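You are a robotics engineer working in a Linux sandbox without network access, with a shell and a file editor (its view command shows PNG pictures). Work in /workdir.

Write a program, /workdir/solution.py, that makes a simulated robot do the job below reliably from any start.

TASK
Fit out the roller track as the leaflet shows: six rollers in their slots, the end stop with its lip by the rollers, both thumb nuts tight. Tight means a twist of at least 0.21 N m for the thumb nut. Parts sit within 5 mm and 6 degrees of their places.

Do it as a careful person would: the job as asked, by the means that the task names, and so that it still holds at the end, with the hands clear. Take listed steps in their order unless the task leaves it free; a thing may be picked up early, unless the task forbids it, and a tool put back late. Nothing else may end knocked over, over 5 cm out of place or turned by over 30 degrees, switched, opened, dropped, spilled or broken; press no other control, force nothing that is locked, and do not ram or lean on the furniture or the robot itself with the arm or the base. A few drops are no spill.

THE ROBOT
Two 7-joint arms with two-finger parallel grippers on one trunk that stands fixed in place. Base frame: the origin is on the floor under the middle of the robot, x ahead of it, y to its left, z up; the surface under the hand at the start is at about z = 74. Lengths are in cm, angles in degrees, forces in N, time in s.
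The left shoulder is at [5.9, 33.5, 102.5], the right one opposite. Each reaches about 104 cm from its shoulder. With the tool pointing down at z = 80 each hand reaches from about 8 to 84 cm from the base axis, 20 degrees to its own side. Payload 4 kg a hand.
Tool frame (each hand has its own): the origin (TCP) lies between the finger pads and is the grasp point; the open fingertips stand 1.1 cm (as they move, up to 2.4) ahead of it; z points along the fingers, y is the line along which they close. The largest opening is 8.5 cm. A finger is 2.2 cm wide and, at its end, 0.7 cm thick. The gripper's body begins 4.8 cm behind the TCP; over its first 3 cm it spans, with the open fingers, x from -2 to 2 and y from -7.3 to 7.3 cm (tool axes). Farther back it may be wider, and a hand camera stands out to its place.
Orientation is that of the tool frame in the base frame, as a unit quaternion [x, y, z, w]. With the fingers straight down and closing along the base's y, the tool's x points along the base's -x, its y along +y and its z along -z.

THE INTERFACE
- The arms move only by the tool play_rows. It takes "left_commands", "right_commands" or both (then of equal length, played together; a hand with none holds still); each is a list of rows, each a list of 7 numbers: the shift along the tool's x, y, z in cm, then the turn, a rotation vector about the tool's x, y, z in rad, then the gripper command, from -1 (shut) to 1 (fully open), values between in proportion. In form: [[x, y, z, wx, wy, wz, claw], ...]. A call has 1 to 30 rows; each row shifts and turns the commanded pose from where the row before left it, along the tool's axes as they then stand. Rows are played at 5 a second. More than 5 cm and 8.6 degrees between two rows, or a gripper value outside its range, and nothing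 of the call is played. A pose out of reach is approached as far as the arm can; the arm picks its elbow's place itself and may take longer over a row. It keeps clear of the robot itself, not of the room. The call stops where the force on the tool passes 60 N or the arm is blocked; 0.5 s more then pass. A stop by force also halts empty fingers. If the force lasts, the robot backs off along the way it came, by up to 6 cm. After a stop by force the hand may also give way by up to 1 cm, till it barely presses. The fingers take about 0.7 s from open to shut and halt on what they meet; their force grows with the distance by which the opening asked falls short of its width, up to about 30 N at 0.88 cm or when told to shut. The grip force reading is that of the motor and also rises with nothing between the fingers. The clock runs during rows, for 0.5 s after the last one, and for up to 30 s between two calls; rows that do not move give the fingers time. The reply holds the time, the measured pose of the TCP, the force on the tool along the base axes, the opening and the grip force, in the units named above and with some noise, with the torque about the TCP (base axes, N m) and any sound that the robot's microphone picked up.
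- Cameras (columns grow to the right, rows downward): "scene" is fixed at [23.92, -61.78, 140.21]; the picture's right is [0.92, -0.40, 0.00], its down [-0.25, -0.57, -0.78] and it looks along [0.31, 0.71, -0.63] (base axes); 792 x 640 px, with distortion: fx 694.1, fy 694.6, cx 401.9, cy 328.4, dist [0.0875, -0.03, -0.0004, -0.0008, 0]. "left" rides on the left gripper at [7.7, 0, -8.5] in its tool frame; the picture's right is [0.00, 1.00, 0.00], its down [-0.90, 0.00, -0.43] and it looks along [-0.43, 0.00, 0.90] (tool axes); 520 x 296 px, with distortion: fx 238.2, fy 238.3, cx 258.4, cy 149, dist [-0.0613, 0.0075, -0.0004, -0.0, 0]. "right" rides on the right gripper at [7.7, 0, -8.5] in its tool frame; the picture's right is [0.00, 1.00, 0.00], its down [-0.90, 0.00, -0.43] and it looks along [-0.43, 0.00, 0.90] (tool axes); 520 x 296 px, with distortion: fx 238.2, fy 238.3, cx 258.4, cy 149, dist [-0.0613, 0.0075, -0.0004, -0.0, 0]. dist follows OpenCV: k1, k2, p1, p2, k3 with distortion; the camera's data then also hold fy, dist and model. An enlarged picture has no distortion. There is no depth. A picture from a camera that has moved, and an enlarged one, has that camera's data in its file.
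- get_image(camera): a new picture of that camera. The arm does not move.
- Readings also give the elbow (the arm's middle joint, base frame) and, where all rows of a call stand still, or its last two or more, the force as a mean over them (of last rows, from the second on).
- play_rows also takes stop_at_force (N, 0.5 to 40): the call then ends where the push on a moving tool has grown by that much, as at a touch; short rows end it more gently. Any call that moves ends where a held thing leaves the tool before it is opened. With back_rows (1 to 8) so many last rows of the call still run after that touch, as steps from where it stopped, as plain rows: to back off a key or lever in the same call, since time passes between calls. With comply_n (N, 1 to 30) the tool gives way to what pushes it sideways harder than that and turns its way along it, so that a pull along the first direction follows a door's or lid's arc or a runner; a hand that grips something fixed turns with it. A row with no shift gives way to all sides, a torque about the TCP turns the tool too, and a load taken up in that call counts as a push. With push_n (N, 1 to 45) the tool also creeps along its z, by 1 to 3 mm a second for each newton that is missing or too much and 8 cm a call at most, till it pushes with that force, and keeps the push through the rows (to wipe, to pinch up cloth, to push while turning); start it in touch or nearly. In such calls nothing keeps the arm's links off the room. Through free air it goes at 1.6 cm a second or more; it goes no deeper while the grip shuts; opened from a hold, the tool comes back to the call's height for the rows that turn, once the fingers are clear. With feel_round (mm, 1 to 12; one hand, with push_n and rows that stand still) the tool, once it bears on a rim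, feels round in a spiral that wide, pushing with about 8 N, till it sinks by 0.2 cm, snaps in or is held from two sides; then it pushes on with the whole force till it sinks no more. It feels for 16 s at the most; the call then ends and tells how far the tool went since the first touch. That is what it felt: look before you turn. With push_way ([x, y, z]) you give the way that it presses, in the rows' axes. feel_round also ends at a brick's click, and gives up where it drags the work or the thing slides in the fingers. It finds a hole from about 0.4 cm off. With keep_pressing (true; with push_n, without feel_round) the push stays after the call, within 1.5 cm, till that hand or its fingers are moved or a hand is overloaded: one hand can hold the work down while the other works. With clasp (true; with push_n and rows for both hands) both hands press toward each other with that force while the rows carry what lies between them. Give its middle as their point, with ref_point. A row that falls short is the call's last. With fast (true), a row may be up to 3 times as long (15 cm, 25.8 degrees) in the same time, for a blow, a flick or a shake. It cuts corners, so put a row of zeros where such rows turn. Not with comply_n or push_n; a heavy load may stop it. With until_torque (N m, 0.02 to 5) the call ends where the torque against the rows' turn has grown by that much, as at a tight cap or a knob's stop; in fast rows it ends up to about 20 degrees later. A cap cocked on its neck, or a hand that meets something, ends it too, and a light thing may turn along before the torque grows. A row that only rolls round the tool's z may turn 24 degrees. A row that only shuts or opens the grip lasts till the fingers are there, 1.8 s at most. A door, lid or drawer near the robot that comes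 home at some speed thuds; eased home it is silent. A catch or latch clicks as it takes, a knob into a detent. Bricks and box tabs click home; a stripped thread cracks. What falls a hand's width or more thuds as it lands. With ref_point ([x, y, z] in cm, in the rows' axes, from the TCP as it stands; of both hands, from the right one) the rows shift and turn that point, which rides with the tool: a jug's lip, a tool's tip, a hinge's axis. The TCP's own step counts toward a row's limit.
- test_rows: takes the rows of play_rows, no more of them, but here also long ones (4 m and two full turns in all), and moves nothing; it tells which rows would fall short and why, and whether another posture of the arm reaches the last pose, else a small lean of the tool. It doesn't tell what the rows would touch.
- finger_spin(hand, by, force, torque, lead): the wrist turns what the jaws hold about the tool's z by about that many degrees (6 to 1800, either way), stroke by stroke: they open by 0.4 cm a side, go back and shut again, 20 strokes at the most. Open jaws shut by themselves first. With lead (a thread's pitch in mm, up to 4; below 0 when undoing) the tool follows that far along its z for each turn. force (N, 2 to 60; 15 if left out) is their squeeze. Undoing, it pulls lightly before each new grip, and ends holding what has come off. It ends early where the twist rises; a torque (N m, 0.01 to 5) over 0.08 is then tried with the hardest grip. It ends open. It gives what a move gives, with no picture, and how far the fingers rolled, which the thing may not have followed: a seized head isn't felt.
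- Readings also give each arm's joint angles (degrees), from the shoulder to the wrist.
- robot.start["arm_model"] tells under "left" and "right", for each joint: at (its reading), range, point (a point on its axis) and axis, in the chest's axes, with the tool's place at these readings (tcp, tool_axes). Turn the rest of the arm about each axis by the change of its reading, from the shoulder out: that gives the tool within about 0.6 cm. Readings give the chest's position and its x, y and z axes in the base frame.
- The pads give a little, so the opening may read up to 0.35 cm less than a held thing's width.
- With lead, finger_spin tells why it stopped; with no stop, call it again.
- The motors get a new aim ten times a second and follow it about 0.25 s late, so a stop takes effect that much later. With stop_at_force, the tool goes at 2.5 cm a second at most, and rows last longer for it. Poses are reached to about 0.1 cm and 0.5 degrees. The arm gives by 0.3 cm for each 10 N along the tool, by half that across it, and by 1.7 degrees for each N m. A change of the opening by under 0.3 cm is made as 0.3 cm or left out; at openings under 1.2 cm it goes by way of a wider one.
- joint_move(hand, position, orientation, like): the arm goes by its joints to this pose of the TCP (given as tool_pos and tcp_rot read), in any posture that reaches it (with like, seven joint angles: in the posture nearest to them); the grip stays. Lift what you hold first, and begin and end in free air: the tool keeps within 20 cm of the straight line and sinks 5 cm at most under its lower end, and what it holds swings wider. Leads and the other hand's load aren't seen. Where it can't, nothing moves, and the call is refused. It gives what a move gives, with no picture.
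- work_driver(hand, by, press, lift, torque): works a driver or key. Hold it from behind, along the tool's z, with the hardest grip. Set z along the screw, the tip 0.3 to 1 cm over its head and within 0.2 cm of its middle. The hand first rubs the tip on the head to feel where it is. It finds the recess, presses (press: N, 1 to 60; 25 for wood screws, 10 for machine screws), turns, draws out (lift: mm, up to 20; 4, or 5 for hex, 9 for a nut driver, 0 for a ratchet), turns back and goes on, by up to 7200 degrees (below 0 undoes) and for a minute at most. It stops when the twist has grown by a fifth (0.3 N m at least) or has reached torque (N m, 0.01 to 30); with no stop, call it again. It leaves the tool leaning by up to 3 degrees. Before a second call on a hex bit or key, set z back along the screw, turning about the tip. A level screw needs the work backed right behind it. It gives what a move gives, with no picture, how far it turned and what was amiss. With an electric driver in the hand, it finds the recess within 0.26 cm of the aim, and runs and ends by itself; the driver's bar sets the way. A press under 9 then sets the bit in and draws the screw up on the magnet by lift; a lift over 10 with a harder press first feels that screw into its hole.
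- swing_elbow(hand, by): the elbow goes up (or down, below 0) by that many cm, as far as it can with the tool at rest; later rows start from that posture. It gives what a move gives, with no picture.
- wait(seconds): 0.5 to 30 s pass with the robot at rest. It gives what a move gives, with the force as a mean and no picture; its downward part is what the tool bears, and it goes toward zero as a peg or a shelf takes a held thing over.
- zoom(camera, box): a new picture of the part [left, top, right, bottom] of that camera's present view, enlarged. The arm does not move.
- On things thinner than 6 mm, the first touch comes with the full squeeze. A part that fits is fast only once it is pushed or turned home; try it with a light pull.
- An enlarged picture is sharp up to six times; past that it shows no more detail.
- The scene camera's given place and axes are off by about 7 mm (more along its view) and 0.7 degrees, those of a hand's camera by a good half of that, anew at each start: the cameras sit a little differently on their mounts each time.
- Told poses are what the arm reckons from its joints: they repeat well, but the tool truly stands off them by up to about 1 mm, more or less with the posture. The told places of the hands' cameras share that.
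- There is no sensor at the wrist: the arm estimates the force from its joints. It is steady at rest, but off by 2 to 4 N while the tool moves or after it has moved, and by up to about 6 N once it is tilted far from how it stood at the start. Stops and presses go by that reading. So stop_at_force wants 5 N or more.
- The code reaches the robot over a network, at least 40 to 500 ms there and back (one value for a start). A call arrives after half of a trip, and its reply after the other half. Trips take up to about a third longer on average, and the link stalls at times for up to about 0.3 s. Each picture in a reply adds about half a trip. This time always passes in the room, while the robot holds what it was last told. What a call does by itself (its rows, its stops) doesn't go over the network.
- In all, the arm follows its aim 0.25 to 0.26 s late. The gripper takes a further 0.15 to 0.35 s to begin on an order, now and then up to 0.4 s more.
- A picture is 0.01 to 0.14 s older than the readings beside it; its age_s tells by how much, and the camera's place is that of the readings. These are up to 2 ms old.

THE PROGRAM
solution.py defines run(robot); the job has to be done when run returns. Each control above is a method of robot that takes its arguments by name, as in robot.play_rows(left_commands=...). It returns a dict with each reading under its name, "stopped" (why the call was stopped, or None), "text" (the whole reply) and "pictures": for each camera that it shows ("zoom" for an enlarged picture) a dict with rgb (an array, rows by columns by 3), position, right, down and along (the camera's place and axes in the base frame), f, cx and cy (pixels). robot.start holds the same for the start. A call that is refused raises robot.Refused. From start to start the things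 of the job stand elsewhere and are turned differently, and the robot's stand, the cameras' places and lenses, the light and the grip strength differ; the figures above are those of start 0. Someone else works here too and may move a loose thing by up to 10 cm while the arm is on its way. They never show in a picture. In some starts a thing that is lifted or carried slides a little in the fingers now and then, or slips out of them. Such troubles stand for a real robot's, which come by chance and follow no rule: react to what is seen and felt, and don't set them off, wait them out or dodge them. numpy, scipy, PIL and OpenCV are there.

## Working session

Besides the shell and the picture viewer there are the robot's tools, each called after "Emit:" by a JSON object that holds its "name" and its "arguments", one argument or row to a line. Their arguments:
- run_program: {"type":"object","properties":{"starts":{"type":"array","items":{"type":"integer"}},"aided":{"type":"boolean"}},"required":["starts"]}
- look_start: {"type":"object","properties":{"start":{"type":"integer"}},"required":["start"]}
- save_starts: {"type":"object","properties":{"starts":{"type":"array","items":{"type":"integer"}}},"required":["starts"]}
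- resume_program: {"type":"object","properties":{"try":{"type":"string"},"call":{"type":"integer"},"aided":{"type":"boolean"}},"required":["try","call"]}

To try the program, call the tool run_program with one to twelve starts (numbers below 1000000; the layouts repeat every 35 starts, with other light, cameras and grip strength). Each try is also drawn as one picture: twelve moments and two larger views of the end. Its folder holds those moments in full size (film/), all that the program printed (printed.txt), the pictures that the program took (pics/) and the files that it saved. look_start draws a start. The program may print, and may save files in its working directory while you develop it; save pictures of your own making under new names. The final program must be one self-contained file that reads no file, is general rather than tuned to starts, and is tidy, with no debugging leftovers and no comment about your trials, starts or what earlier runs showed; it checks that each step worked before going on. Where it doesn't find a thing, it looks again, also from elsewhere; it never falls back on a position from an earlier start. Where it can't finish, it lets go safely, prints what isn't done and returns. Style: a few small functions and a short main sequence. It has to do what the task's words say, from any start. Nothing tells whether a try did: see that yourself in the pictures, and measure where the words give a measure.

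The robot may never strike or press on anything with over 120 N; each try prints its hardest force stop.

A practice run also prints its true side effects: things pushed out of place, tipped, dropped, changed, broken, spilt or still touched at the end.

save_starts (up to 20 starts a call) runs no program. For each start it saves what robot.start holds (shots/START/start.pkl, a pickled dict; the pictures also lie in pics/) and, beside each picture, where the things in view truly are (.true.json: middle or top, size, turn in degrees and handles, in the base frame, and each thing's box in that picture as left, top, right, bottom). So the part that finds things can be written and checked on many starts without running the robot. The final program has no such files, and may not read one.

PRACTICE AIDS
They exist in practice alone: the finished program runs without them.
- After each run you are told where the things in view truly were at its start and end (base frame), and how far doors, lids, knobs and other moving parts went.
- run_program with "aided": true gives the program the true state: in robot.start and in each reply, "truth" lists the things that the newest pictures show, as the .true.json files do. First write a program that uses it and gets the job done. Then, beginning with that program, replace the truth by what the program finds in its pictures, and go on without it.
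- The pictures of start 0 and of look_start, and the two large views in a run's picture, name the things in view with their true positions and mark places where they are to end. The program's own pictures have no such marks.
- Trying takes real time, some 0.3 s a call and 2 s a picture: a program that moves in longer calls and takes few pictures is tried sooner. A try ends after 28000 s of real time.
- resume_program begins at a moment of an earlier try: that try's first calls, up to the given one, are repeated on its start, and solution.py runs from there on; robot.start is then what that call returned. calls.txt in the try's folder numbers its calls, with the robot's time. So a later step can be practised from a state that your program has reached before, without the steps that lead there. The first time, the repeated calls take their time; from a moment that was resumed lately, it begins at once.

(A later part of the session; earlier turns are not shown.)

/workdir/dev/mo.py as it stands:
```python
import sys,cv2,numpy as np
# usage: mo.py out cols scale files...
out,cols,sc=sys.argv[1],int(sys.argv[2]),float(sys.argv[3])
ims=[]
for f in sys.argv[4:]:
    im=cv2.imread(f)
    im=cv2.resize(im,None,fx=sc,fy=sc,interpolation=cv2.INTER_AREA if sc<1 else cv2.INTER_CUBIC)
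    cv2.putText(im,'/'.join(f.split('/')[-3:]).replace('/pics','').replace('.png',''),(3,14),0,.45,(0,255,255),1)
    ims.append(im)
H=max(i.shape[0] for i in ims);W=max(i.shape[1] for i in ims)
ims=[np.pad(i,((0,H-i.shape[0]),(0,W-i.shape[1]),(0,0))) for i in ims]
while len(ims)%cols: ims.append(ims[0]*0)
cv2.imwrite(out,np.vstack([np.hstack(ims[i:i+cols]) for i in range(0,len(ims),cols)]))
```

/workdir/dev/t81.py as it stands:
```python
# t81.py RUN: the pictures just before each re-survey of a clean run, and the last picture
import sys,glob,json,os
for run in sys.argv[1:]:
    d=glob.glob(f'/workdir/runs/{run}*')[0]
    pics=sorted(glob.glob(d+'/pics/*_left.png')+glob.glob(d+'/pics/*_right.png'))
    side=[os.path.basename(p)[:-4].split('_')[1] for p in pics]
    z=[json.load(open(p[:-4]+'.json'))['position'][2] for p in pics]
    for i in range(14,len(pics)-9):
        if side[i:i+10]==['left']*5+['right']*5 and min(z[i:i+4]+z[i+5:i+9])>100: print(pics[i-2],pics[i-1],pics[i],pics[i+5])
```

View /workdir/dev/a.png

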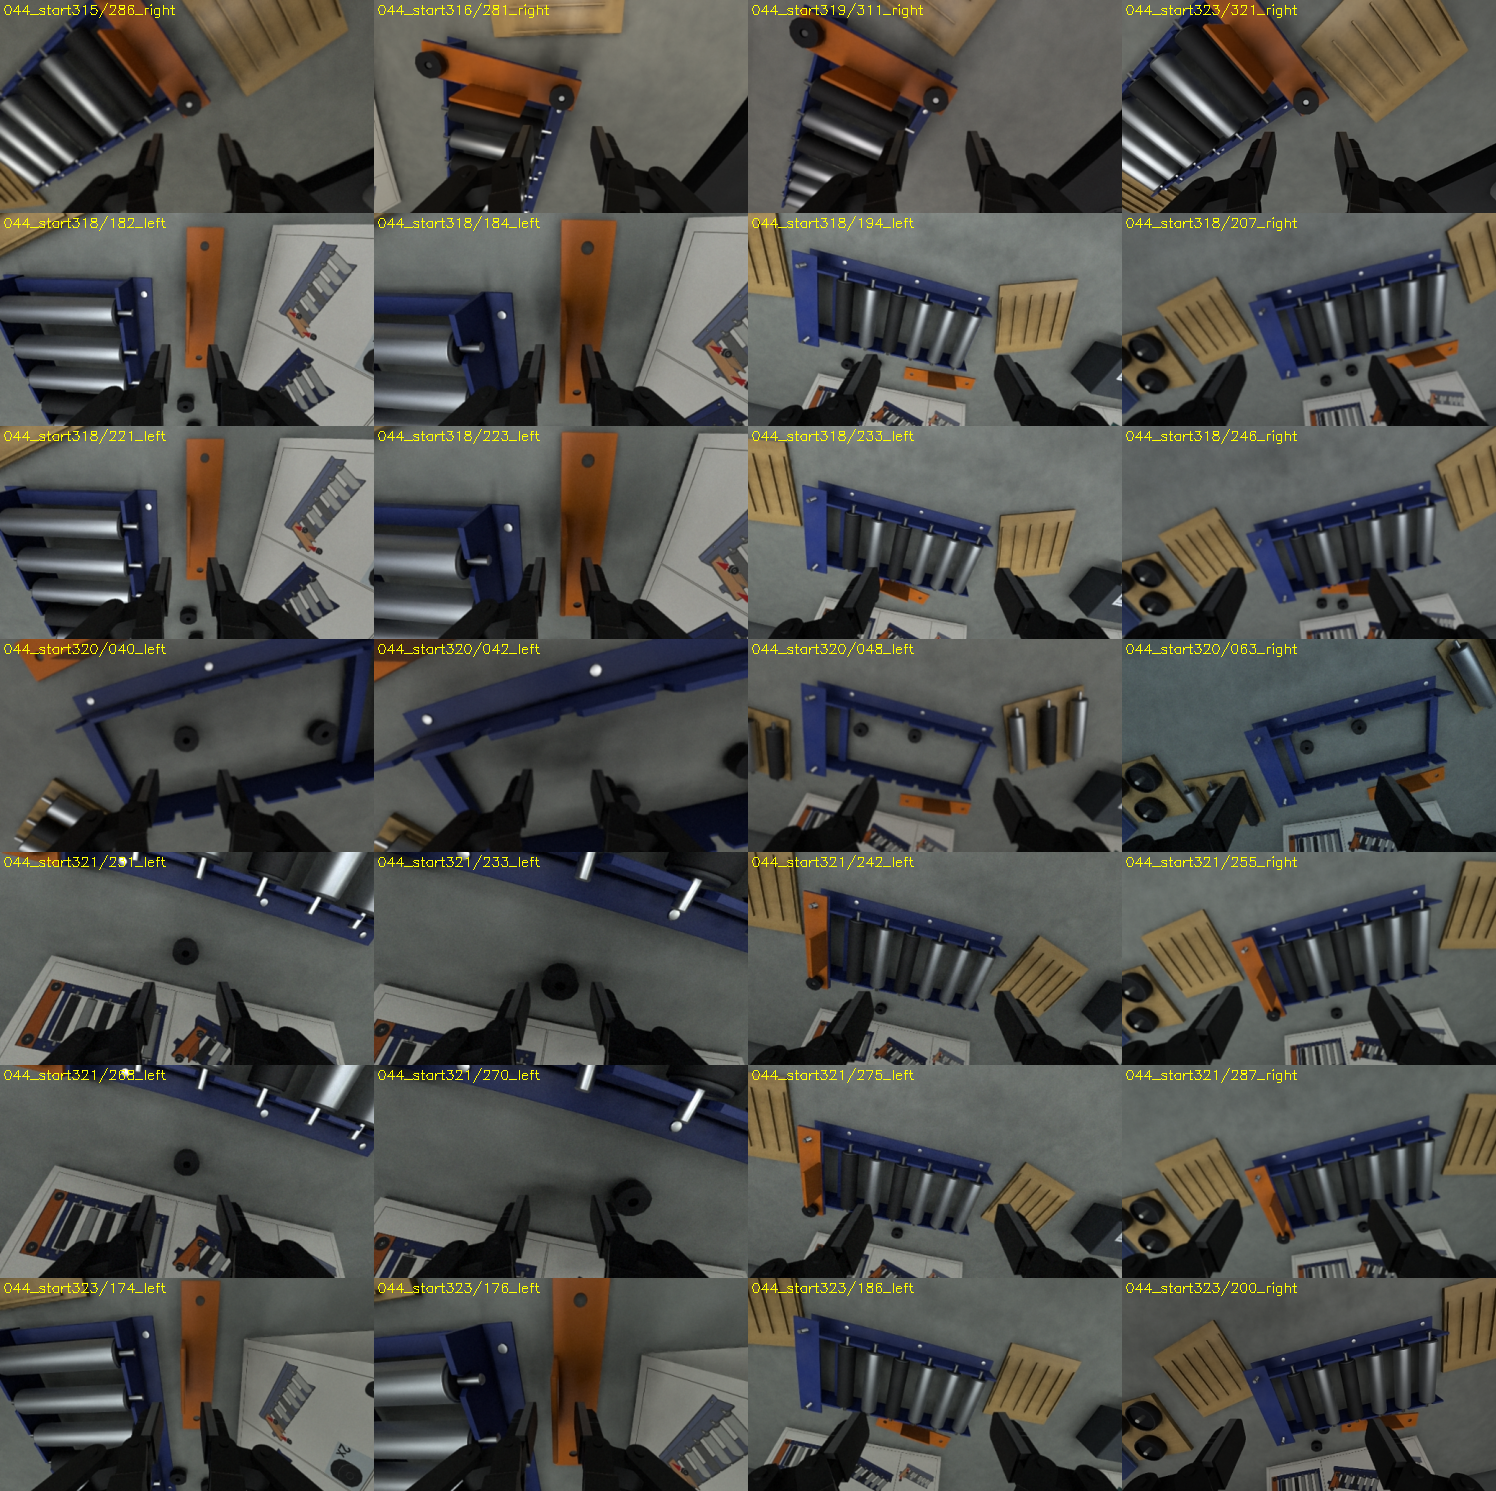

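Emit:
{"name": "run_program", "arguments": {
  "starts": [324,325,326,327,328,329,330,331,332,333,334],
  "aided": false
}}

```text
start 324: the program ran to its end; ended at 852 s after 252 calls; force stops 0; side effects: none; picture: runs/045_start324/film.png
truly, at the start (base frame, cm): steel roller middle [50.8, -22.5, 76.3], turned 107.0 degrees; steel roller middle [46.7, 44.0, 76.3], turned 120.0 degrees; steel roller middle [52.6, -28.5, 76.3], turned 107.0 degrees; rubber roller middle [49.8, 38.6, 76.3], turned 120.0 degrees; steel roller middle [52.9, 33.2, 76.3], turned 120.0 degrees; rubber roller middle [48.9, -16.6, 76.3], turned 107.0 degrees; end stop middle [74.8, 22.9, 76.5], turned -15.0 degrees; thumb nut middle [62.4, 0.8, 74.8], turned 27.0 degrees; thumb nut middle [76.5, -4.9, 74.8], turned -80.0 degrees; roller board middle [50.8, -22.5, 74.6], turned -73.0 degrees; tape hub middle [55.3, -40.6, 76.4], turned 90.0 degrees; roller board middle [49.8, 38.6, 74.6], turned -60.0 degrees; hub board middle [60.0, -46.0, 74.6], turned -90.0 degrees; tape hub middle [64.7, -46.0, 76.4], turned 90.0 degrees; tape hub middle [55.3, -51.4, 76.4], turned 90.0 degrees
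truly, at the end (base frame, cm): steel roller middle [60.1, 13.0, 78.0], turned 90.0 degrees; steel roller middle [60.0, 18.0, 78.0], turned 90.0 degrees; steel roller middle [60.1, 3.0, 78.0], turned 90.0 degrees; rubber roller middle [60.0, 8.0, 78.0], turned 90.0 degrees; steel roller middle [60.2, 23.0, 78.0], turned 90.0 degrees; rubber roller middle [60.1, -2.0, 78.0], turned 90.0 degrees; end stop middle [60.0, -8.8, 81.5], turned -90.0 degrees; thumb nut middle [67.6, -8.8, 80.2], turned -2.0 degrees; roller board middle [49.8, 38.6, 74.6], turned -60.0 degrees; tape hub middle [55.3, -40.6, 76.4], turned 90.0 degrees; tape hub middle [55.3, -51.4, 76.4], turned 90.0 degrees; address label middle [54.5, 62.5, 81.5], turned -90.0 degrees; hub board middle [60.0, -46.0, 74.6], turned -90.0 degrees; roller board middle [50.8, -22.6, 74.6], turned -73.0 degrees; tape hub middle [64.7, -46.0, 76.4], turned 90.0 degrees; label feeder middle [58.6, 62.5, 77.7], turned -90.0 degrees
truly, parts that move: teal mailer right inner wall turns from 90 (shut) to 0 (open) degrees: 0 at the start, 0 to 0 on the way, 0 at the end

start 325: the program ran to its end; ended at 967 s after 307 calls; force stops 0; side effects: none; picture: runs/045_start325/film.png
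truly, at the start (base frame, cm): steel roller middle [71.8, -24.8, 76.3], turned 94.0 degrees; steel roller middle [56.3, 46.8, 76.3], turned 91.0 degrees; steel roller middle [72.2, -31.0, 76.3], turned 94.0 degrees; rubber roller middle [56.4, 40.6, 76.3], turned 91.0 degrees; steel roller middle [56.5, 34.4, 76.3], turned 91.0 degrees; rubber roller middle [71.3, -18.6, 76.3], turned 94.0 degrees; end stop middle [62.0, 13.2, 76.5], turned -163.0 degrees; thumb nut middle [70.3, -1.2, 74.8], turned -127.0 degrees; thumb nut middle [63.3, -0.6, 74.8], turned 4.0 degrees; tape hub middle [55.3, -40.6, 76.4], turned 90.0 degrees; roller board middle [71.8, -24.8, 74.6], turned -86.0 degrees; hub board middle [60.0, -46.0, 74.6], turned -90.0 degrees; tape hub middle [64.7, -46.0, 76.4], turned 90.0 degrees; tape hub middle [55.3, -51.4, 76.4], turned 90.0 degrees; roller board middle [56.4, 40.6, 74.6], turned -89.0 degrees
truly, at the end (base frame, cm): steel roller middle [60.0, 13.0, 78.0], turned 90.0 degrees; steel roller middle [60.1, 18.1, 78.0], turned 90.0 degrees; steel roller middle [60.1, 3.0, 78.0], turned 90.0 degrees; rubber roller middle [60.0, 8.0, 78.0], turned 90.0 degrees; steel roller middle [60.0, 23.1, 78.0], turned 90.0 degrees; rubber roller middle [60.0, -1.9, 78.0], turned 90.0 degrees; end stop middle [60.1, -8.7, 81.5], turned -90.0 degrees; thumb nut middle [52.4, -8.8, 80.2], turned -141.0 degrees; thumb nut middle [67.6, -8.8, 80.2], turned -56.0 degrees; tape hub middle [55.3, -40.6, 76.4], turned 90.0 degrees; tape hub middle [55.3, -51.4, 76.4], turned 90.0 degrees; roller board middle [56.4, 40.6, 74.6], turned -89.0 degrees; address label middle [54.5, 62.5, 81.5], turned -90.0 degrees; hub board middle [60.0, -46.0, 74.6],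 turned -90.0 degrees; tape hub middle [64.7, -46.0, 76.4], turned 90.0 degrees; label feeder middle [58.6, 62.5, 77.7], turned -90.0 degrees
truly, parts that move: teal mailer right inner wall turns from 90 (shut) to 0 (open) degrees: 0 at the start, 0 to 0 on the way, 0 at the end; teal mailer right back ear turns from 90 (shut) to 0 (open) degrees: 0 at the start, 0 to 0 on the way, 0 at the end; teal mailer right wall top turns from 90 (shut) to 0 (open) degrees: 0 at the start, 0 to 0 on the way, 0 at the end
Looking again for the nut step: the part is not where it was

start 326: the program ran to its end; ended at 836 s after 247 calls; force stops 0; side effects: none; picture: runs/045_start326/film.png
truly, at the start (base frame, cm): steel roller middle [56.7, -27.7, 76.3], turned 81.0 degrees; steel roller middle [67.2, 43.1, 76.3], turned 116.0 degrees; steel roller middle [55.7, -33.8, 76.3], turned 81.0 degrees; rubber roller middle [69.8, 37.5, 76.3], turned 116.0 degrees; steel roller middle [72.5, 31.9, 76.3], turned 116.0 degrees; rubber roller middle [57.7, -21.6, 76.3], turned 81.0 degrees; end stop middle [80.2, 10.3, 76.5], turned -9.0 degrees; thumb nut middle [82.1, -9.3, 74.8], turned -128.0 degrees; thumb nut middle [69.9, -20.4, 74.8], turned -164.0 degrees; roller board middle [56.7, -27.7, 74.6], turned -99.0 degrees; tape hub middle [60.3, -45.6, 76.4], turned 90.0 degrees; roller board middle [69.8, 37.5, 74.6], turned -64.0 degrees; hub board middle [65.0, -51.0, 74.6], turned -90.0 degrees; tape hub middle [60.3, -56.4, 76.4], turned 90.0 degrees; tape hub middle [69.7, -51.0, 76.4], turned 90.0 degrees
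truly, at the end (base frame, cm): steel roller middle [65.0, 8.0, 78.0], turned 90.0 degrees; steel roller middle [65.1, 18.0, 78.0], turned 90.0 degrees; steel roller middle [65.1, -2.0, 78.0], turned 90.0 degrees; rubber roller middle [65.0, -7.0, 78.0], turned 90.0 degrees; steel roller middle [65.1, 13.0, 78.0], turned 90.0 degrees; rubber roller middle [64.9, 3.0, 78.0], turned 90.0 degrees; end stop middle [65.0, -13.7, 81.5], turned -90.0 degrees; thumb nut middle [57.4, -13.8, 80.2], turned -161.0 degrees; thumb nut middle [72.6, -13.8, 80.2], turned 108.0 degrees; address label middle [59.5, 57.5, 81.5], turned -90.0 degrees; tape hub middle [60.3, -45.6, 76.4], turned 90.0 degrees; roller board middle [56.7, -27.7, 74.6], turned -99.0 degrees; tape hub middle [60.3, -56.4, 76.4], turned 90.0 degrees; label feeder middle [63.6, 57.5, 77.7], turned -90.0 degrees; hub board middle [65.0, -51.0, 74.6], turned -90.0 degrees; tape hub middle [69.7, -51.0, 76.4], turned 90.0 degrees
truly, parts that move: teal mailer right inner wall turns from 90 (shut) to 0 (open) degrees: 0 at the start, 0 to 0 on the way, 0 at the end; teal mailer right wall top turns from 90 (shut) to 0 (open) degrees: 0 at the start, 0 to 0 on the way, 0 at the end

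start 327: the program ran to its end; ended at 835 s after 251 calls; force stops 0; side effects: none; picture: runs/045_start327/film.png
truly, at the start (base frame, cm): steel roller middle [58.6, -27.5, 76.3], turned 122.0 degrees; steel roller middle [46.5, 39.1, 76.3], turned 108.0 degrees; steel roller middle [61.9, -32.8, 76.3], turned 122.0 degrees; rubber roller middle [48.4, 33.2, 76.3], turned 108.0 degrees; steel roller middle [50.3, 27.3, 76.3], turned 108.0 degrees; rubber roller middle [55.3, -22.2, 76.3], turned 122.0 degrees; end stop middle [76.9, 17.1, 76.5], turned 2.0 degrees; thumb nut middle [59.5, -5.2, 74.8], turned -69.0 degrees; thumb nut middle [74.6, -2.1, 74.8], turned -34.0 degrees; roller board middle [48.4, 33.2, 74.6], turned -72.0 degrees; roller board middle [58.6, -27.5, 74.6], turned -58.0 degrees
truly, at the end (base frame, cm): steel roller middle [60.1, 8.0, 78.0], turned 90.0 degrees; steel roller middle [60.0, 13.0, 78.0], turned 90.0 degrees; steel roller middle [60.1, -2.0, 78.0], turned 90.0 degrees; rubber roller middle [59.9, 3.0, 78.0], turned 90.0 degrees; steel roller middle [60.1, 18.0, 78.0], turned 90.0 degrees; rubber roller middle [60.2, -7.0, 78.0], turned 90.0 degrees; end stop middle [59.9, -13.8, 81.5], turned -90.0 degrees; thumb nut middle [67.6, -13.8, 80.2], turned -120.0 degrees; roller board middle [48.4, 33.3, 74.6], turned -72.0 degrees; address label middle [54.6, 57.5, 81.5], turned -90.0 degrees; tape hub middle [55.3, -45.6, 76.4], turned 90.0 degrees; tape hub middle [55.3, -56.4, 76.4], turned 90.0 degrees; teal mailer right inner wall middle [37.3, 64.2, 74.1], turned to 0.0 degrees (shut 90.0, open 0.0); label feeder middle [58.6, 57.5, 77.7], turned -90.0 degrees; hub board middle [60.0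, -51.0, 74.6], turned -90.0 degrees; roller board middle [58.6, -27.5, 74.6], turned -58.0 degrees
truly, parts that move: teal mailer right inner wall turns from 90 (shut) to 0 (open) degrees: 0 at the start, 0 to 0 on the way, 0 at the end; teal mailer right wall top turns from 90 (shut) to 0 (open) degrees: 0 at the start, 0 to 0 on the way, 0 at the end; teal mailer right outer wall turns from 90 (shut) to 0 (open) degrees: -0 at the start, -0 to -0 on the way, -0 at the end; teal mailer right back ear turns from 90 (shut) to 0 (open) degrees: 0 at the start, 0 to 0 on the way, 0 at the end

start 328: the program ran to its end; ended at 828 s after 255 calls; force stops 0; side effects: none; picture: runs/045_start328/film.png
truly, at the start (base frame, cm): steel roller middle [56.8, -34.0, 76.3], turned 83.0 degrees; steel roller middle [65.0, 37.4, 76.3], turned 128.0 degrees; steel roller middle [56.0, -40.2, 76.3], turned 83.0 degrees; rubber roller middle [68.9, 32.5, 76.3], turned 128.0 degrees; steel roller middle [72.7, 27.6, 76.3], turned 128.0 degrees; rubber roller middle [57.5, -27.9, 76.3], turned 83.0 degrees; end stop middle [80.5, 7.4, 76.5], turned -2.0 degrees; thumb nut middle [79.8, -15.2, 74.8], turned 79.0 degrees; thumb nut middle [66.6, -4.1, 74.8], turned 160.0 degrees; roller board middle [56.8, -34.0, 74.6], turned -97.0 degrees; tape hub middle [60.3, -50.6, 76.4], turned 90.0 degrees
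truly, at the end (base frame, cm): steel roller middle [64.9, 3.1, 78.0], turned 90.0 degrees; steel roller middle [65.1, 13.1, 78.0], turned 90.0 degrees; steel roller middle [65.1, -7.0, 78.0], turned 90.0 degrees; rubber roller middle [65.0, -11.9, 78.0], turned 90.0 degrees; steel roller middle [65.1, 8.1, 78.0], turned 90.0 degrees; rubber roller middle [65.1, -1.9, 78.0], turned 90.0 degrees; end stop middle [65.0, -18.7, 81.5], turned -90.0 degrees; thumb nut middle [72.6, -18.8, 80.2], turned 106.0 degrees; address label middle [59.5, 52.5, 81.5], turned -90.0 degrees; roller board middle [56.8, -34.1, 74.6], turned -97.0 degrees; tape hub middle [60.3, -50.6, 76.4], turned 90.0 degrees; label feeder middle [63.6, 52.5, 77.7], turned -90.0 degrees; tape hub middle [60.3, -61.4, 76.4], turned 90.0 degrees; hub board middle [65.0, -56.0, 74.6], turned -90.0 degrees; roller board middle [68.8, 32.6, 74.6], turned -52.0 degrees; tape hub middle [69.7, -56.0, 76.4], turned 90.0 degrees
truly, parts that move: teal mailer right inner wall turns from 90 (shut) to 0 (open) degrees: 0 at the start, 0 to 0 on the way, 0 at the end; teal mailer right wall top turns from 90 (shut) to 0 (open) degrees: 0 at the start, 0 to 0 on the way, 0 at the end; teal mailer right outer wall turns from 90 (shut) to 0 (open) degrees: -0 at the start, -0 to -0 on the way, -0 at the end; teal mailer right back ear turns from 90 (shut) to 0 (open) degrees: 0 at the start, 0 to 0 on the way, 0 at the end

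start 329: the program ran to its end; ended at 838 s after 250 calls; force stops 0; side effects: none; picture: runs/045_start329/film.png
truly, at the start (base frame, cm): steel roller middle [67.7, -28.7, 76.3], turned 110.0 degrees; steel roller middle [54.0, 38.2, 76.3], turned 92.0 degrees; steel roller middle [69.8, -34.5, 76.3], turned 110.0 degrees; rubber roller middle [54.2, 32.0, 76.3], turned 92.0 degrees; steel roller middle [54.4, 25.8, 76.3], turned 92.0 degrees; rubber roller middle [65.5, -22.9, 76.3], turned 110.0 degrees; end stop middle [76.2, 29.3, 76.5], turned -167.0 degrees; thumb nut middle [66.9, -4.0, 74.8], turned -144.0 degrees; thumb nut middle [78.6, -10.5, 74.8], turned 106.0 degrees; roller board middle [67.7, -28.7, 74.6], turned -70.0 degrees; roller board middle [54.2, 32.0, 74.6], turned -88.0 degrees; tape hub middle [60.3, -45.6, 76.4], turned 90.0 degrees
truly, at the end (base frame, cm): steel roller middle [65.0, 8.0, 78.0], turned 90.0 degrees; steel roller middle [65.1, 13.0, 78.0], turned 90.0 degrees; steel roller middle [65.0, -2.0, 78.0], turned 90.0 degrees; rubber roller middle [65.1, 3.0, 78.0], turned 90.0 degrees; steel roller middle [65.1, 18.0, 78.0], turned 90.0 degrees; rubber roller middle [65.0, -7.0, 78.0], turned 90.0 degrees; end stop middle [65.1, -13.8, 81.5], turned -90.0 degrees; thumb nut middle [72.6, -13.8, 80.2], turned 172.0 degrees; thumb nut middle [57.4, -13.8, 80.2], turned 49.0 degrees; roller board middle [54.2, 32.0, 74.6], turned -88.0 degrees; address label middle [59.6, 57.5, 81.5], turned -90.0 degrees; tape hub middle [60.3, -45.6, 76.4], turned 90.0 degrees; teal mailer right inner wall middle [42.3, 64.2, 74.1], turned to 0.0 degrees (shut 90.0, open 0.0); tape hub middle [60.3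, -56.4, 76.4], turned 90.0 degrees; teal mailer right wall top middle [42.3, 67.4, 74.1], turned to 0.0 degrees (shut 90.0, open 0.0); label feeder middle [63.6, 57.5, 77.7], turned -90.0 degrees
truly, parts that move: teal mailer right inner wall turns from 90 (shut) to 0 (open) degrees: 0 at the start, 0 to 0 on the way, 0 at the end; teal mailer right wall top turns from 90 (shut) to 0 (open) degrees: 0 at the start, 0 to 0 on the way, 0 at the end; teal mailer right outer wall turns from 90 (shut) to 0 (open) degrees: -0 at the start, -0 to -0 on the way, -0 at the end; teal mailer right front ear turns from 90 (shut) to 0 (open) degrees: -0 at the start, -0 to -0 on the way, -0 at the end

start 330: the program ran to its end; ended at 971 s after 243 calls; force stops 0; side effects: none; picture: runs/045_start330/film.png
truly, at the start (base frame, cm): steel roller middle [53.5, -17.8, 76.3], turned 74.0 degrees; steel roller middle [55.4, 53.8, 76.3], turned 97.0 degrees; steel roller middle [51.9, -23.8, 76.3], turned 74.0 degrees; rubber roller middle [56.2, 47.6, 76.3], turned 97.0 degrees; steel roller middle [56.9, 41.5, 76.3], turned 97.0 degrees; rubber roller middle [55.2, -11.9, 76.3], turned 74.0 degrees; end stop middle [74.5, 29.2, 76.5], turned -168.0 degrees; thumb nut middle [75.1, 11.6, 74.8], turned -140.0 degrees; thumb nut middle [74.7, 4.1, 74.8], turned -127.0 degrees; roller board middle [53.5, -17.8, 74.6], turned -106.0 degrees; tape hub middle [55.3, -35.6, 76.4], turned 90.0 degrees; hub board middle [60.0, -41.0, 74.6], turned -90.0 degrees; tape hub middle [64.7, -41.0, 76.4], turned 90.0 degrees; tape hub middle [55.3, -46.4, 76.4], turned 90.0 degrees; roller board middle [56.2, 47.6, 74.6], turned -83.0 degrees
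truly, at the end (base frame, cm): steel roller middle [60.1, 18.0, 78.0], turned 90.0 degrees; steel roller middle [60.1, 23.0, 78.0], turned 90.0 degrees; steel roller middle [60.1, 8.0, 78.0], turned 90.0 degrees; rubber roller middle [60.0, 13.0, 78.0], turned 90.0 degrees; steel roller middle [60.1, 28.0, 78.0], turned 90.0 degrees; rubber roller middle [60.0, 3.0, 78.0], turned 90.0 degrees; end stop middle [59.9, -3.9, 81.5], turned -90.0 degrees; thumb nut middle [67.6, -3.8, 80.2], turned -133.0 degrees; thumb nut middle [52.4, -3.8, 80.2], turned -177.0 degrees; tape hub middle [55.3, -46.4, 76.4], turned 90.0 degrees; tape hub middle [55.3, -35.6, 76.4], turned 90.0 degrees; roller board middle [56.2, 47.7, 74.6], turned -83.0 degrees; hub board middle [60.0, -41.0, 74.6], turned -90.0 degrees; address label middle [54.6, 67.5, 81.5], turned -90.0 degrees; tape hub middle [64.7, -41.0, 76.4], turned 90.0 degrees; triple tape dispenser middle [61.5, -62.0, 78.6], turned -90.0 degrees
truly, parts that move: teal mailer right inner wall turns from 90 (shut) to 0 (open) degrees: 0 at the start, 0 to 0 on the way, 0 at the end; teal mailer right back ear turns from 90 (shut) to 0 (open) degrees: 0 at the start, 0 to 0 on the way, 0 at the end

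start 331: the program ran to its end; ended at 890 s after 258 calls; force stops 0; side effects: none; picture: runs/045_start331/film.png
truly, at the start (base frame, cm): steel roller middle [67.4, -24.9, 76.3], turned 87.0 degrees; steel roller middle [48.4, 42.4, 76.3], turned 100.0 degrees; steel roller middle [67.1, -31.1, 76.3], turned 87.0 degrees; rubber roller middle [49.5, 36.3, 76.3], turned 100.0 degrees; steel roller middle [50.6, 30.2, 76.3], turned 100.0 degrees; rubber roller middle [67.7, -18.7, 76.3], turned 87.0 degrees; end stop middle [74.7, 20.5, 76.5], turned 6.0 degrees; thumb nut middle [61.4, 8.5, 74.8], turned -166.0 degrees; thumb nut middle [74.5, -1.2, 74.8], turned 101.0 degrees; roller board middle [49.5, 36.3, 74.6], turned -80.0 degrees; tape hub middle [55.3, -40.6, 76.4], turned 90.0 degrees; roller track leaflet middle [90.8, 10.1, 87.3], turned -89.0 degrees
truly, at the end (base frame, cm): steel roller middle [60.0, 13.0, 78.0], turned 90.0 degrees; steel roller middle [60.1, 18.0, 78.0], turned 90.0 degrees; steel roller middle [60.1, 3.0, 78.0], turned 90.0 degrees; rubber roller middle [60.0, 8.0, 78.0], turned 90.0 degrees; steel roller middle [60.2, 23.0, 78.0], turned 90.0 degrees; rubber roller middle [59.9, -1.9, 78.0], turned 90.0 degrees; end stop middle [60.1, -8.8, 81.5], turned -89.0 degrees; thumb nut middle [67.6, -8.8, 80.2], turned 122.0 degrees; thumb nut middle [52.4, -8.8, 80.2], turned 40.0 degrees; roller board middle [49.5, 36.3, 74.6], turned -80.0 degrees; tape hub middle [55.3, -40.6, 76.4], turned 90.0 degrees; tape hub middle [55.3, -51.4, 76.4], turned 90.0 degrees; hub board middle [60.0, -46.0, 74.6], turned -90.0 degrees; tape hub middle [64.7, -46.0, 76.4], turned 90.0 degrees; triple tape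 dispenser middle [61.5, -67.0, 78.6], turned -90.0 degrees; roller board middle [67.4, -24.9, 74.6], turned -93.0 degrees
truly, parts that move: teal mailer right inner wall turns from 90 (shut) to 0 (open) degrees: 0 at the start, 0 to 0 on the way, 0 at the end; teal mailer right wall top turns from 90 (shut) to 0 (open) degrees: 0 at the start, 0 to 0 on the way, 0 at the end; teal mailer right outer wall turns from 90 (shut) to 0 (open) degrees: -0 at the start, -0 to -0 on the way, -0 at the end

start 332: the program ran to its end; ended at 851 s after 244 calls; force stops 0; side effects: none; picture: runs/045_start332/film.png
truly, at the start (base frame, cm): steel roller middle [59.7, -25.3, 76.3], turned 92.0 degrees; steel roller middle [58.0, 47.7, 76.3], turned 113.0 degrees; steel roller middle [59.9, -31.5, 76.3], turned 92.0 degrees; rubber roller middle [60.5, 42.0, 76.3], turned 113.0 degrees; steel roller middle [62.9, 36.3, 76.3], turned 113.0 degrees; rubber roller middle [59.5, -19.1, 76.3], turned 92.0 degrees; end stop middle [75.0, 14.8, 76.5], turned -166.0 degrees; thumb nut middle [61.5, 5.8, 74.8], turned 8.0 degrees; thumb nut middle [72.9, -15.4, 74.8], turned 37.0 degrees; roller board middle [59.7, -25.3, 74.6], turned -88.0 degrees; tape hub middle [55.3, -40.6, 76.4], turned 90.0 degrees; roller board middle [60.5, 42.0, 74.6], turned -67.0 degrees
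truly, at the end (base frame, cm): steel roller middle [60.0, 13.1, 78.0], turned 90.0 degrees; steel roller middle [60.0, 18.0, 78.0], turned 90.0 degrees; steel roller middle [60.0, 3.1, 78.0], turned 90.0 degrees; rubber roller middle [60.1, 8.0, 78.0], turned 90.0 degrees; steel roller middle [60.0, 23.0, 78.0], turned 90.0 degrees; rubber roller middle [60.0, -1.9, 78.0], turned 90.0 degrees; end stop middle [60.1, -8.8, 81.5], turned -90.0 degrees; thumb nut middle [52.4, -8.8, 80.2], turned -17.0 degrees; tape hub middle [55.3, -40.6, 76.4], turned 90.0 degrees; tape hub middle [55.3, -51.4, 76.4], turned 90.0 degrees; address label middle [54.5, 62.5, 81.5], turned -90.0 degrees; roller board middle [60.5, 42.0, 74.6], turned -67.0 degrees; hub board middle [60.0, -46.0, 74.6], turned -90.0 degrees; tape hub middle [64.7, -46.0, 76.4], turned 90.0 degrees; label feeder middle [58.6, 62.5, 77.7], turned -90.0 degrees; roller board middle [59.7, -25.3, 74.6], turned -88.0 degrees
truly, parts that move: teal mailer right inner wall turns from 90 (shut) to 0 (open) degrees: 0 at the start, 0 to 0 on the way, 0 at the end; teal mailer right wall top turns from 90 (shut) to 0 (open) degrees: 0 at the start, 0 to 0 on the way, 0 at the end

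start 333: the program ran to its end; ended at 851 s after 258 calls; force stops 0; side effects: none; picture: runs/045_start333/film.png
truly, at the start (base frame, cm): steel roller middle [56.7, -13.4, 76.3], turned 79.0 degrees; steel roller middle [59.5, 55.0, 76.3], turned 65.0 degrees; steel roller middle [55.6, -19.5, 76.3], turned 79.0 degrees; rubber roller middle [56.9, 49.3, 76.3], turned 65.0 degrees; steel roller middle [54.3, 43.7, 76.3], turned 65.0 degrees; rubber roller middle [57.9, -7.3, 76.3], turned 79.0 degrees; end stop middle [75.0, 34.6, 76.5], turned -4.0 degrees; thumb nut middle [62.6, 16.8, 74.8], turned -70.0 degrees; thumb nut middle [76.2, 8.2, 74.8], turned 145.0 degrees; roller board middle [56.7, -13.4, 74.6], turned -101.0 degrees; tape hub middle [55.3, -30.6, 76.4], turned 90.0 degrees; roller board middle [56.9, 49.3, 74.6], turned -115.0 degrees; hub board middle [60.0, -36.0, 74.6], turned -90.0 degrees; tape hub middle [64.7, -36.0, 76.4], turned 90.0 degrees; tape hub middle [55.3, -41.4, 76.4], turned 90.0 degrees; address label middle [54.5, 72.5, 81.5], turned -90.0 degrees
truly, at the end (base frame, cm): steel roller middle [60.1, 23.1, 78.0], turned 90.0 degrees; steel roller middle [60.2, 28.0, 78.0], turned 90.0 degrees; steel roller middle [60.0, 13.0, 78.0], turned 90.0 degrees; rubber roller middle [60.0, 18.0, 78.0], turned 90.0 degrees; steel roller middle [60.1, 33.0, 78.0], turned 90.0 degrees; rubber roller middle [60.1, 8.0, 78.0], turned 90.0 degrees; end stop middle [60.1, 1.1, 81.5], turned -90.0 degrees; thumb nut middle [67.6, 1.2, 80.2], turned -112.0 degrees; thumb nut middle [52.4, 1.2, 80.2], turned -116.0 degrees; tape hub middle [55.3, -41.4, 76.4], turned 90.0 degrees; tape hub middle [55.3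, -30.6, 76.4], turned 90.0 degrees; roller board middle [56.9, 49.4, 74.6], turned -115.0 degrees; hub board middle [60.0, -36.0, 74.6], turned -90.0 degrees; triple tape dispenser middle [61.5, -57.0, 78.6], turned -90.0 degrees; tape hub middle [64.7, -36.0, 76.4], turned 90.0 degrees; address label middle [54.5, 72.5, 81.5], turned -90.0 degrees

start 334: the program ran to its end; ended at 963 s after 264 calls; force stops 0; side effects: none; picture: runs/045_start334/film.png
truly, at the start (base frame, cm): steel roller middle [51.4, -27.1, 76.3], turned 94.0 degrees; steel roller middle [66.7, 39.6, 76.3], turned 110.0 degrees; steel roller middle [51.8, -33.3, 76.3], turned 94.0 degrees; rubber roller middle [68.9, 33.8, 76.3], turned 110.0 degrees; steel roller middle [71.0, 28.0, 76.3], turned 110.0 degrees; rubber roller middle [51.0, -20.9, 76.3], turned 94.0 degrees; end stop middle [61.9, 7.0, 76.5], turned -175.0 degrees; thumb nut middle [76.7, 4.4, 74.8], turned 173.0 degrees; thumb nut middle [74.5, -8.1, 74.8], turned 171.0 degrees; roller board middle [51.4, -27.1, 74.6], turned -86.0 degrees; roller board middle [68.9, 33.8, 74.6], turned -70.0 degrees; address label middle [54.6, 57.5, 81.5], turned -90.0 degrees; tape hub middle [55.3, -45.6, 76.4], turned 90.0 degrees
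truly, at the end (base frame, cm): steel roller middle [60.1, 8.0, 78.0], turned 90.0 degrees; steel roller middle [60.0, 18.0, 78.0], turned 90.0 degrees; steel roller middle [60.1, -2.0, 78.0], turned 90.0 degrees; rubber roller middle [59.9, -7.0, 78.0], turned 90.0 degrees; steel roller middle [60.1, 13.0, 78.0], turned 90.0 degrees; rubber roller middle [60.2, 3.0, 78.0], turned 90.0 degrees; end stop middle [59.9, -13.8, 81.5], turned -90.0 degrees; thumb nut middle [52.4, -13.8, 80.2], turned 130.0 degrees; thumb nut middle [67.6, -13.8, 80.2], turned -21.0 degrees; tape hub middle [55.3, -45.6, 76.4], turned 90.0 degrees; roller board middle [51.4, -27.1, 74.6], turned -86.0 degrees; tape hub middle [55.3, -56.4, 76.4], turned 90.0 degrees; label feeder middle [58.6, 57.5, 77.7], turned -90.0 degrees; hub board middle [60.0, -51.0, 74.6], turned -90.0 degrees; tape hub middle [64.7, -51.0, 76.4], turned 90.0 degrees; roller board middle [68.9, 33.8, 74.6], turned -70.0 degrees
truly, parts that move: teal mailer right inner wall turns from 90 (shut) to 0 (open) degrees: 0 at the start, 0 to 0 on the way, 0 at the end
```

```bash
cd /workdir
after_first_nut() { python3 - "$1" <<'EOF'
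import sys,glob,os
d=sys.argv[1]
calls=[l.split() for l in open(d+'/calls.txt')]
k=next(i for i,c in enumerate(calls) if c[-1]=='finger_spin')
n=sum(c[-1]=='get_image' for c in calls[:k])
print([p for p in sorted(glob.glob(d+'/pics/*.png')) if not os.path.basename(p).startswith('000')][n])
EOF
}
python3 dev/mo.py dev/a.png 4 0.72 $(for s in 324 327 328 332; do ls runs/045_start$s/pics/*.png | tail -1; done) $(after_first_nut runs/044_start315) $(after_first_nut runs/045_start332) $(python3 dev/t81.py 044_start317 044_start319 045_start325 | cut -d' ' -f1,2); cmp solution.py runs/045_start334/solution.py && cmp solution.py runs/043_start300/solution.py && echo same; cat runs/04[345]_*/printed.txt | sort | uniq -c
```

```text
same
      1 Looking again for the nut step: the hand was stopped on its way
      7 Looking again for the nut step: the part is not where it was
      1 Looking again for the steel step: the hand was stopped on its way
      1 Looking again for the steel step: the part is not where it was
      4 Looking again for the stop step: the hand was stopped on its way
      1 Looking again for the stop step: the part is not where it was
```

View /workdir/dev/a.png

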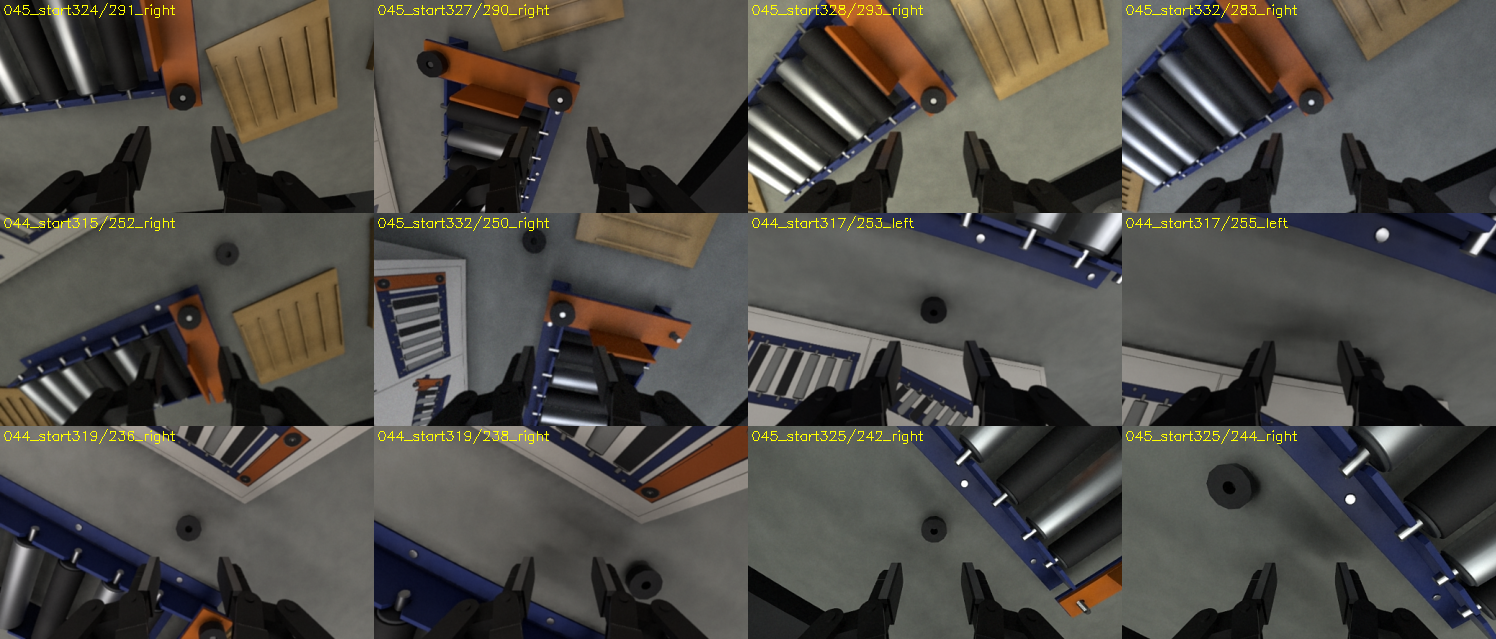

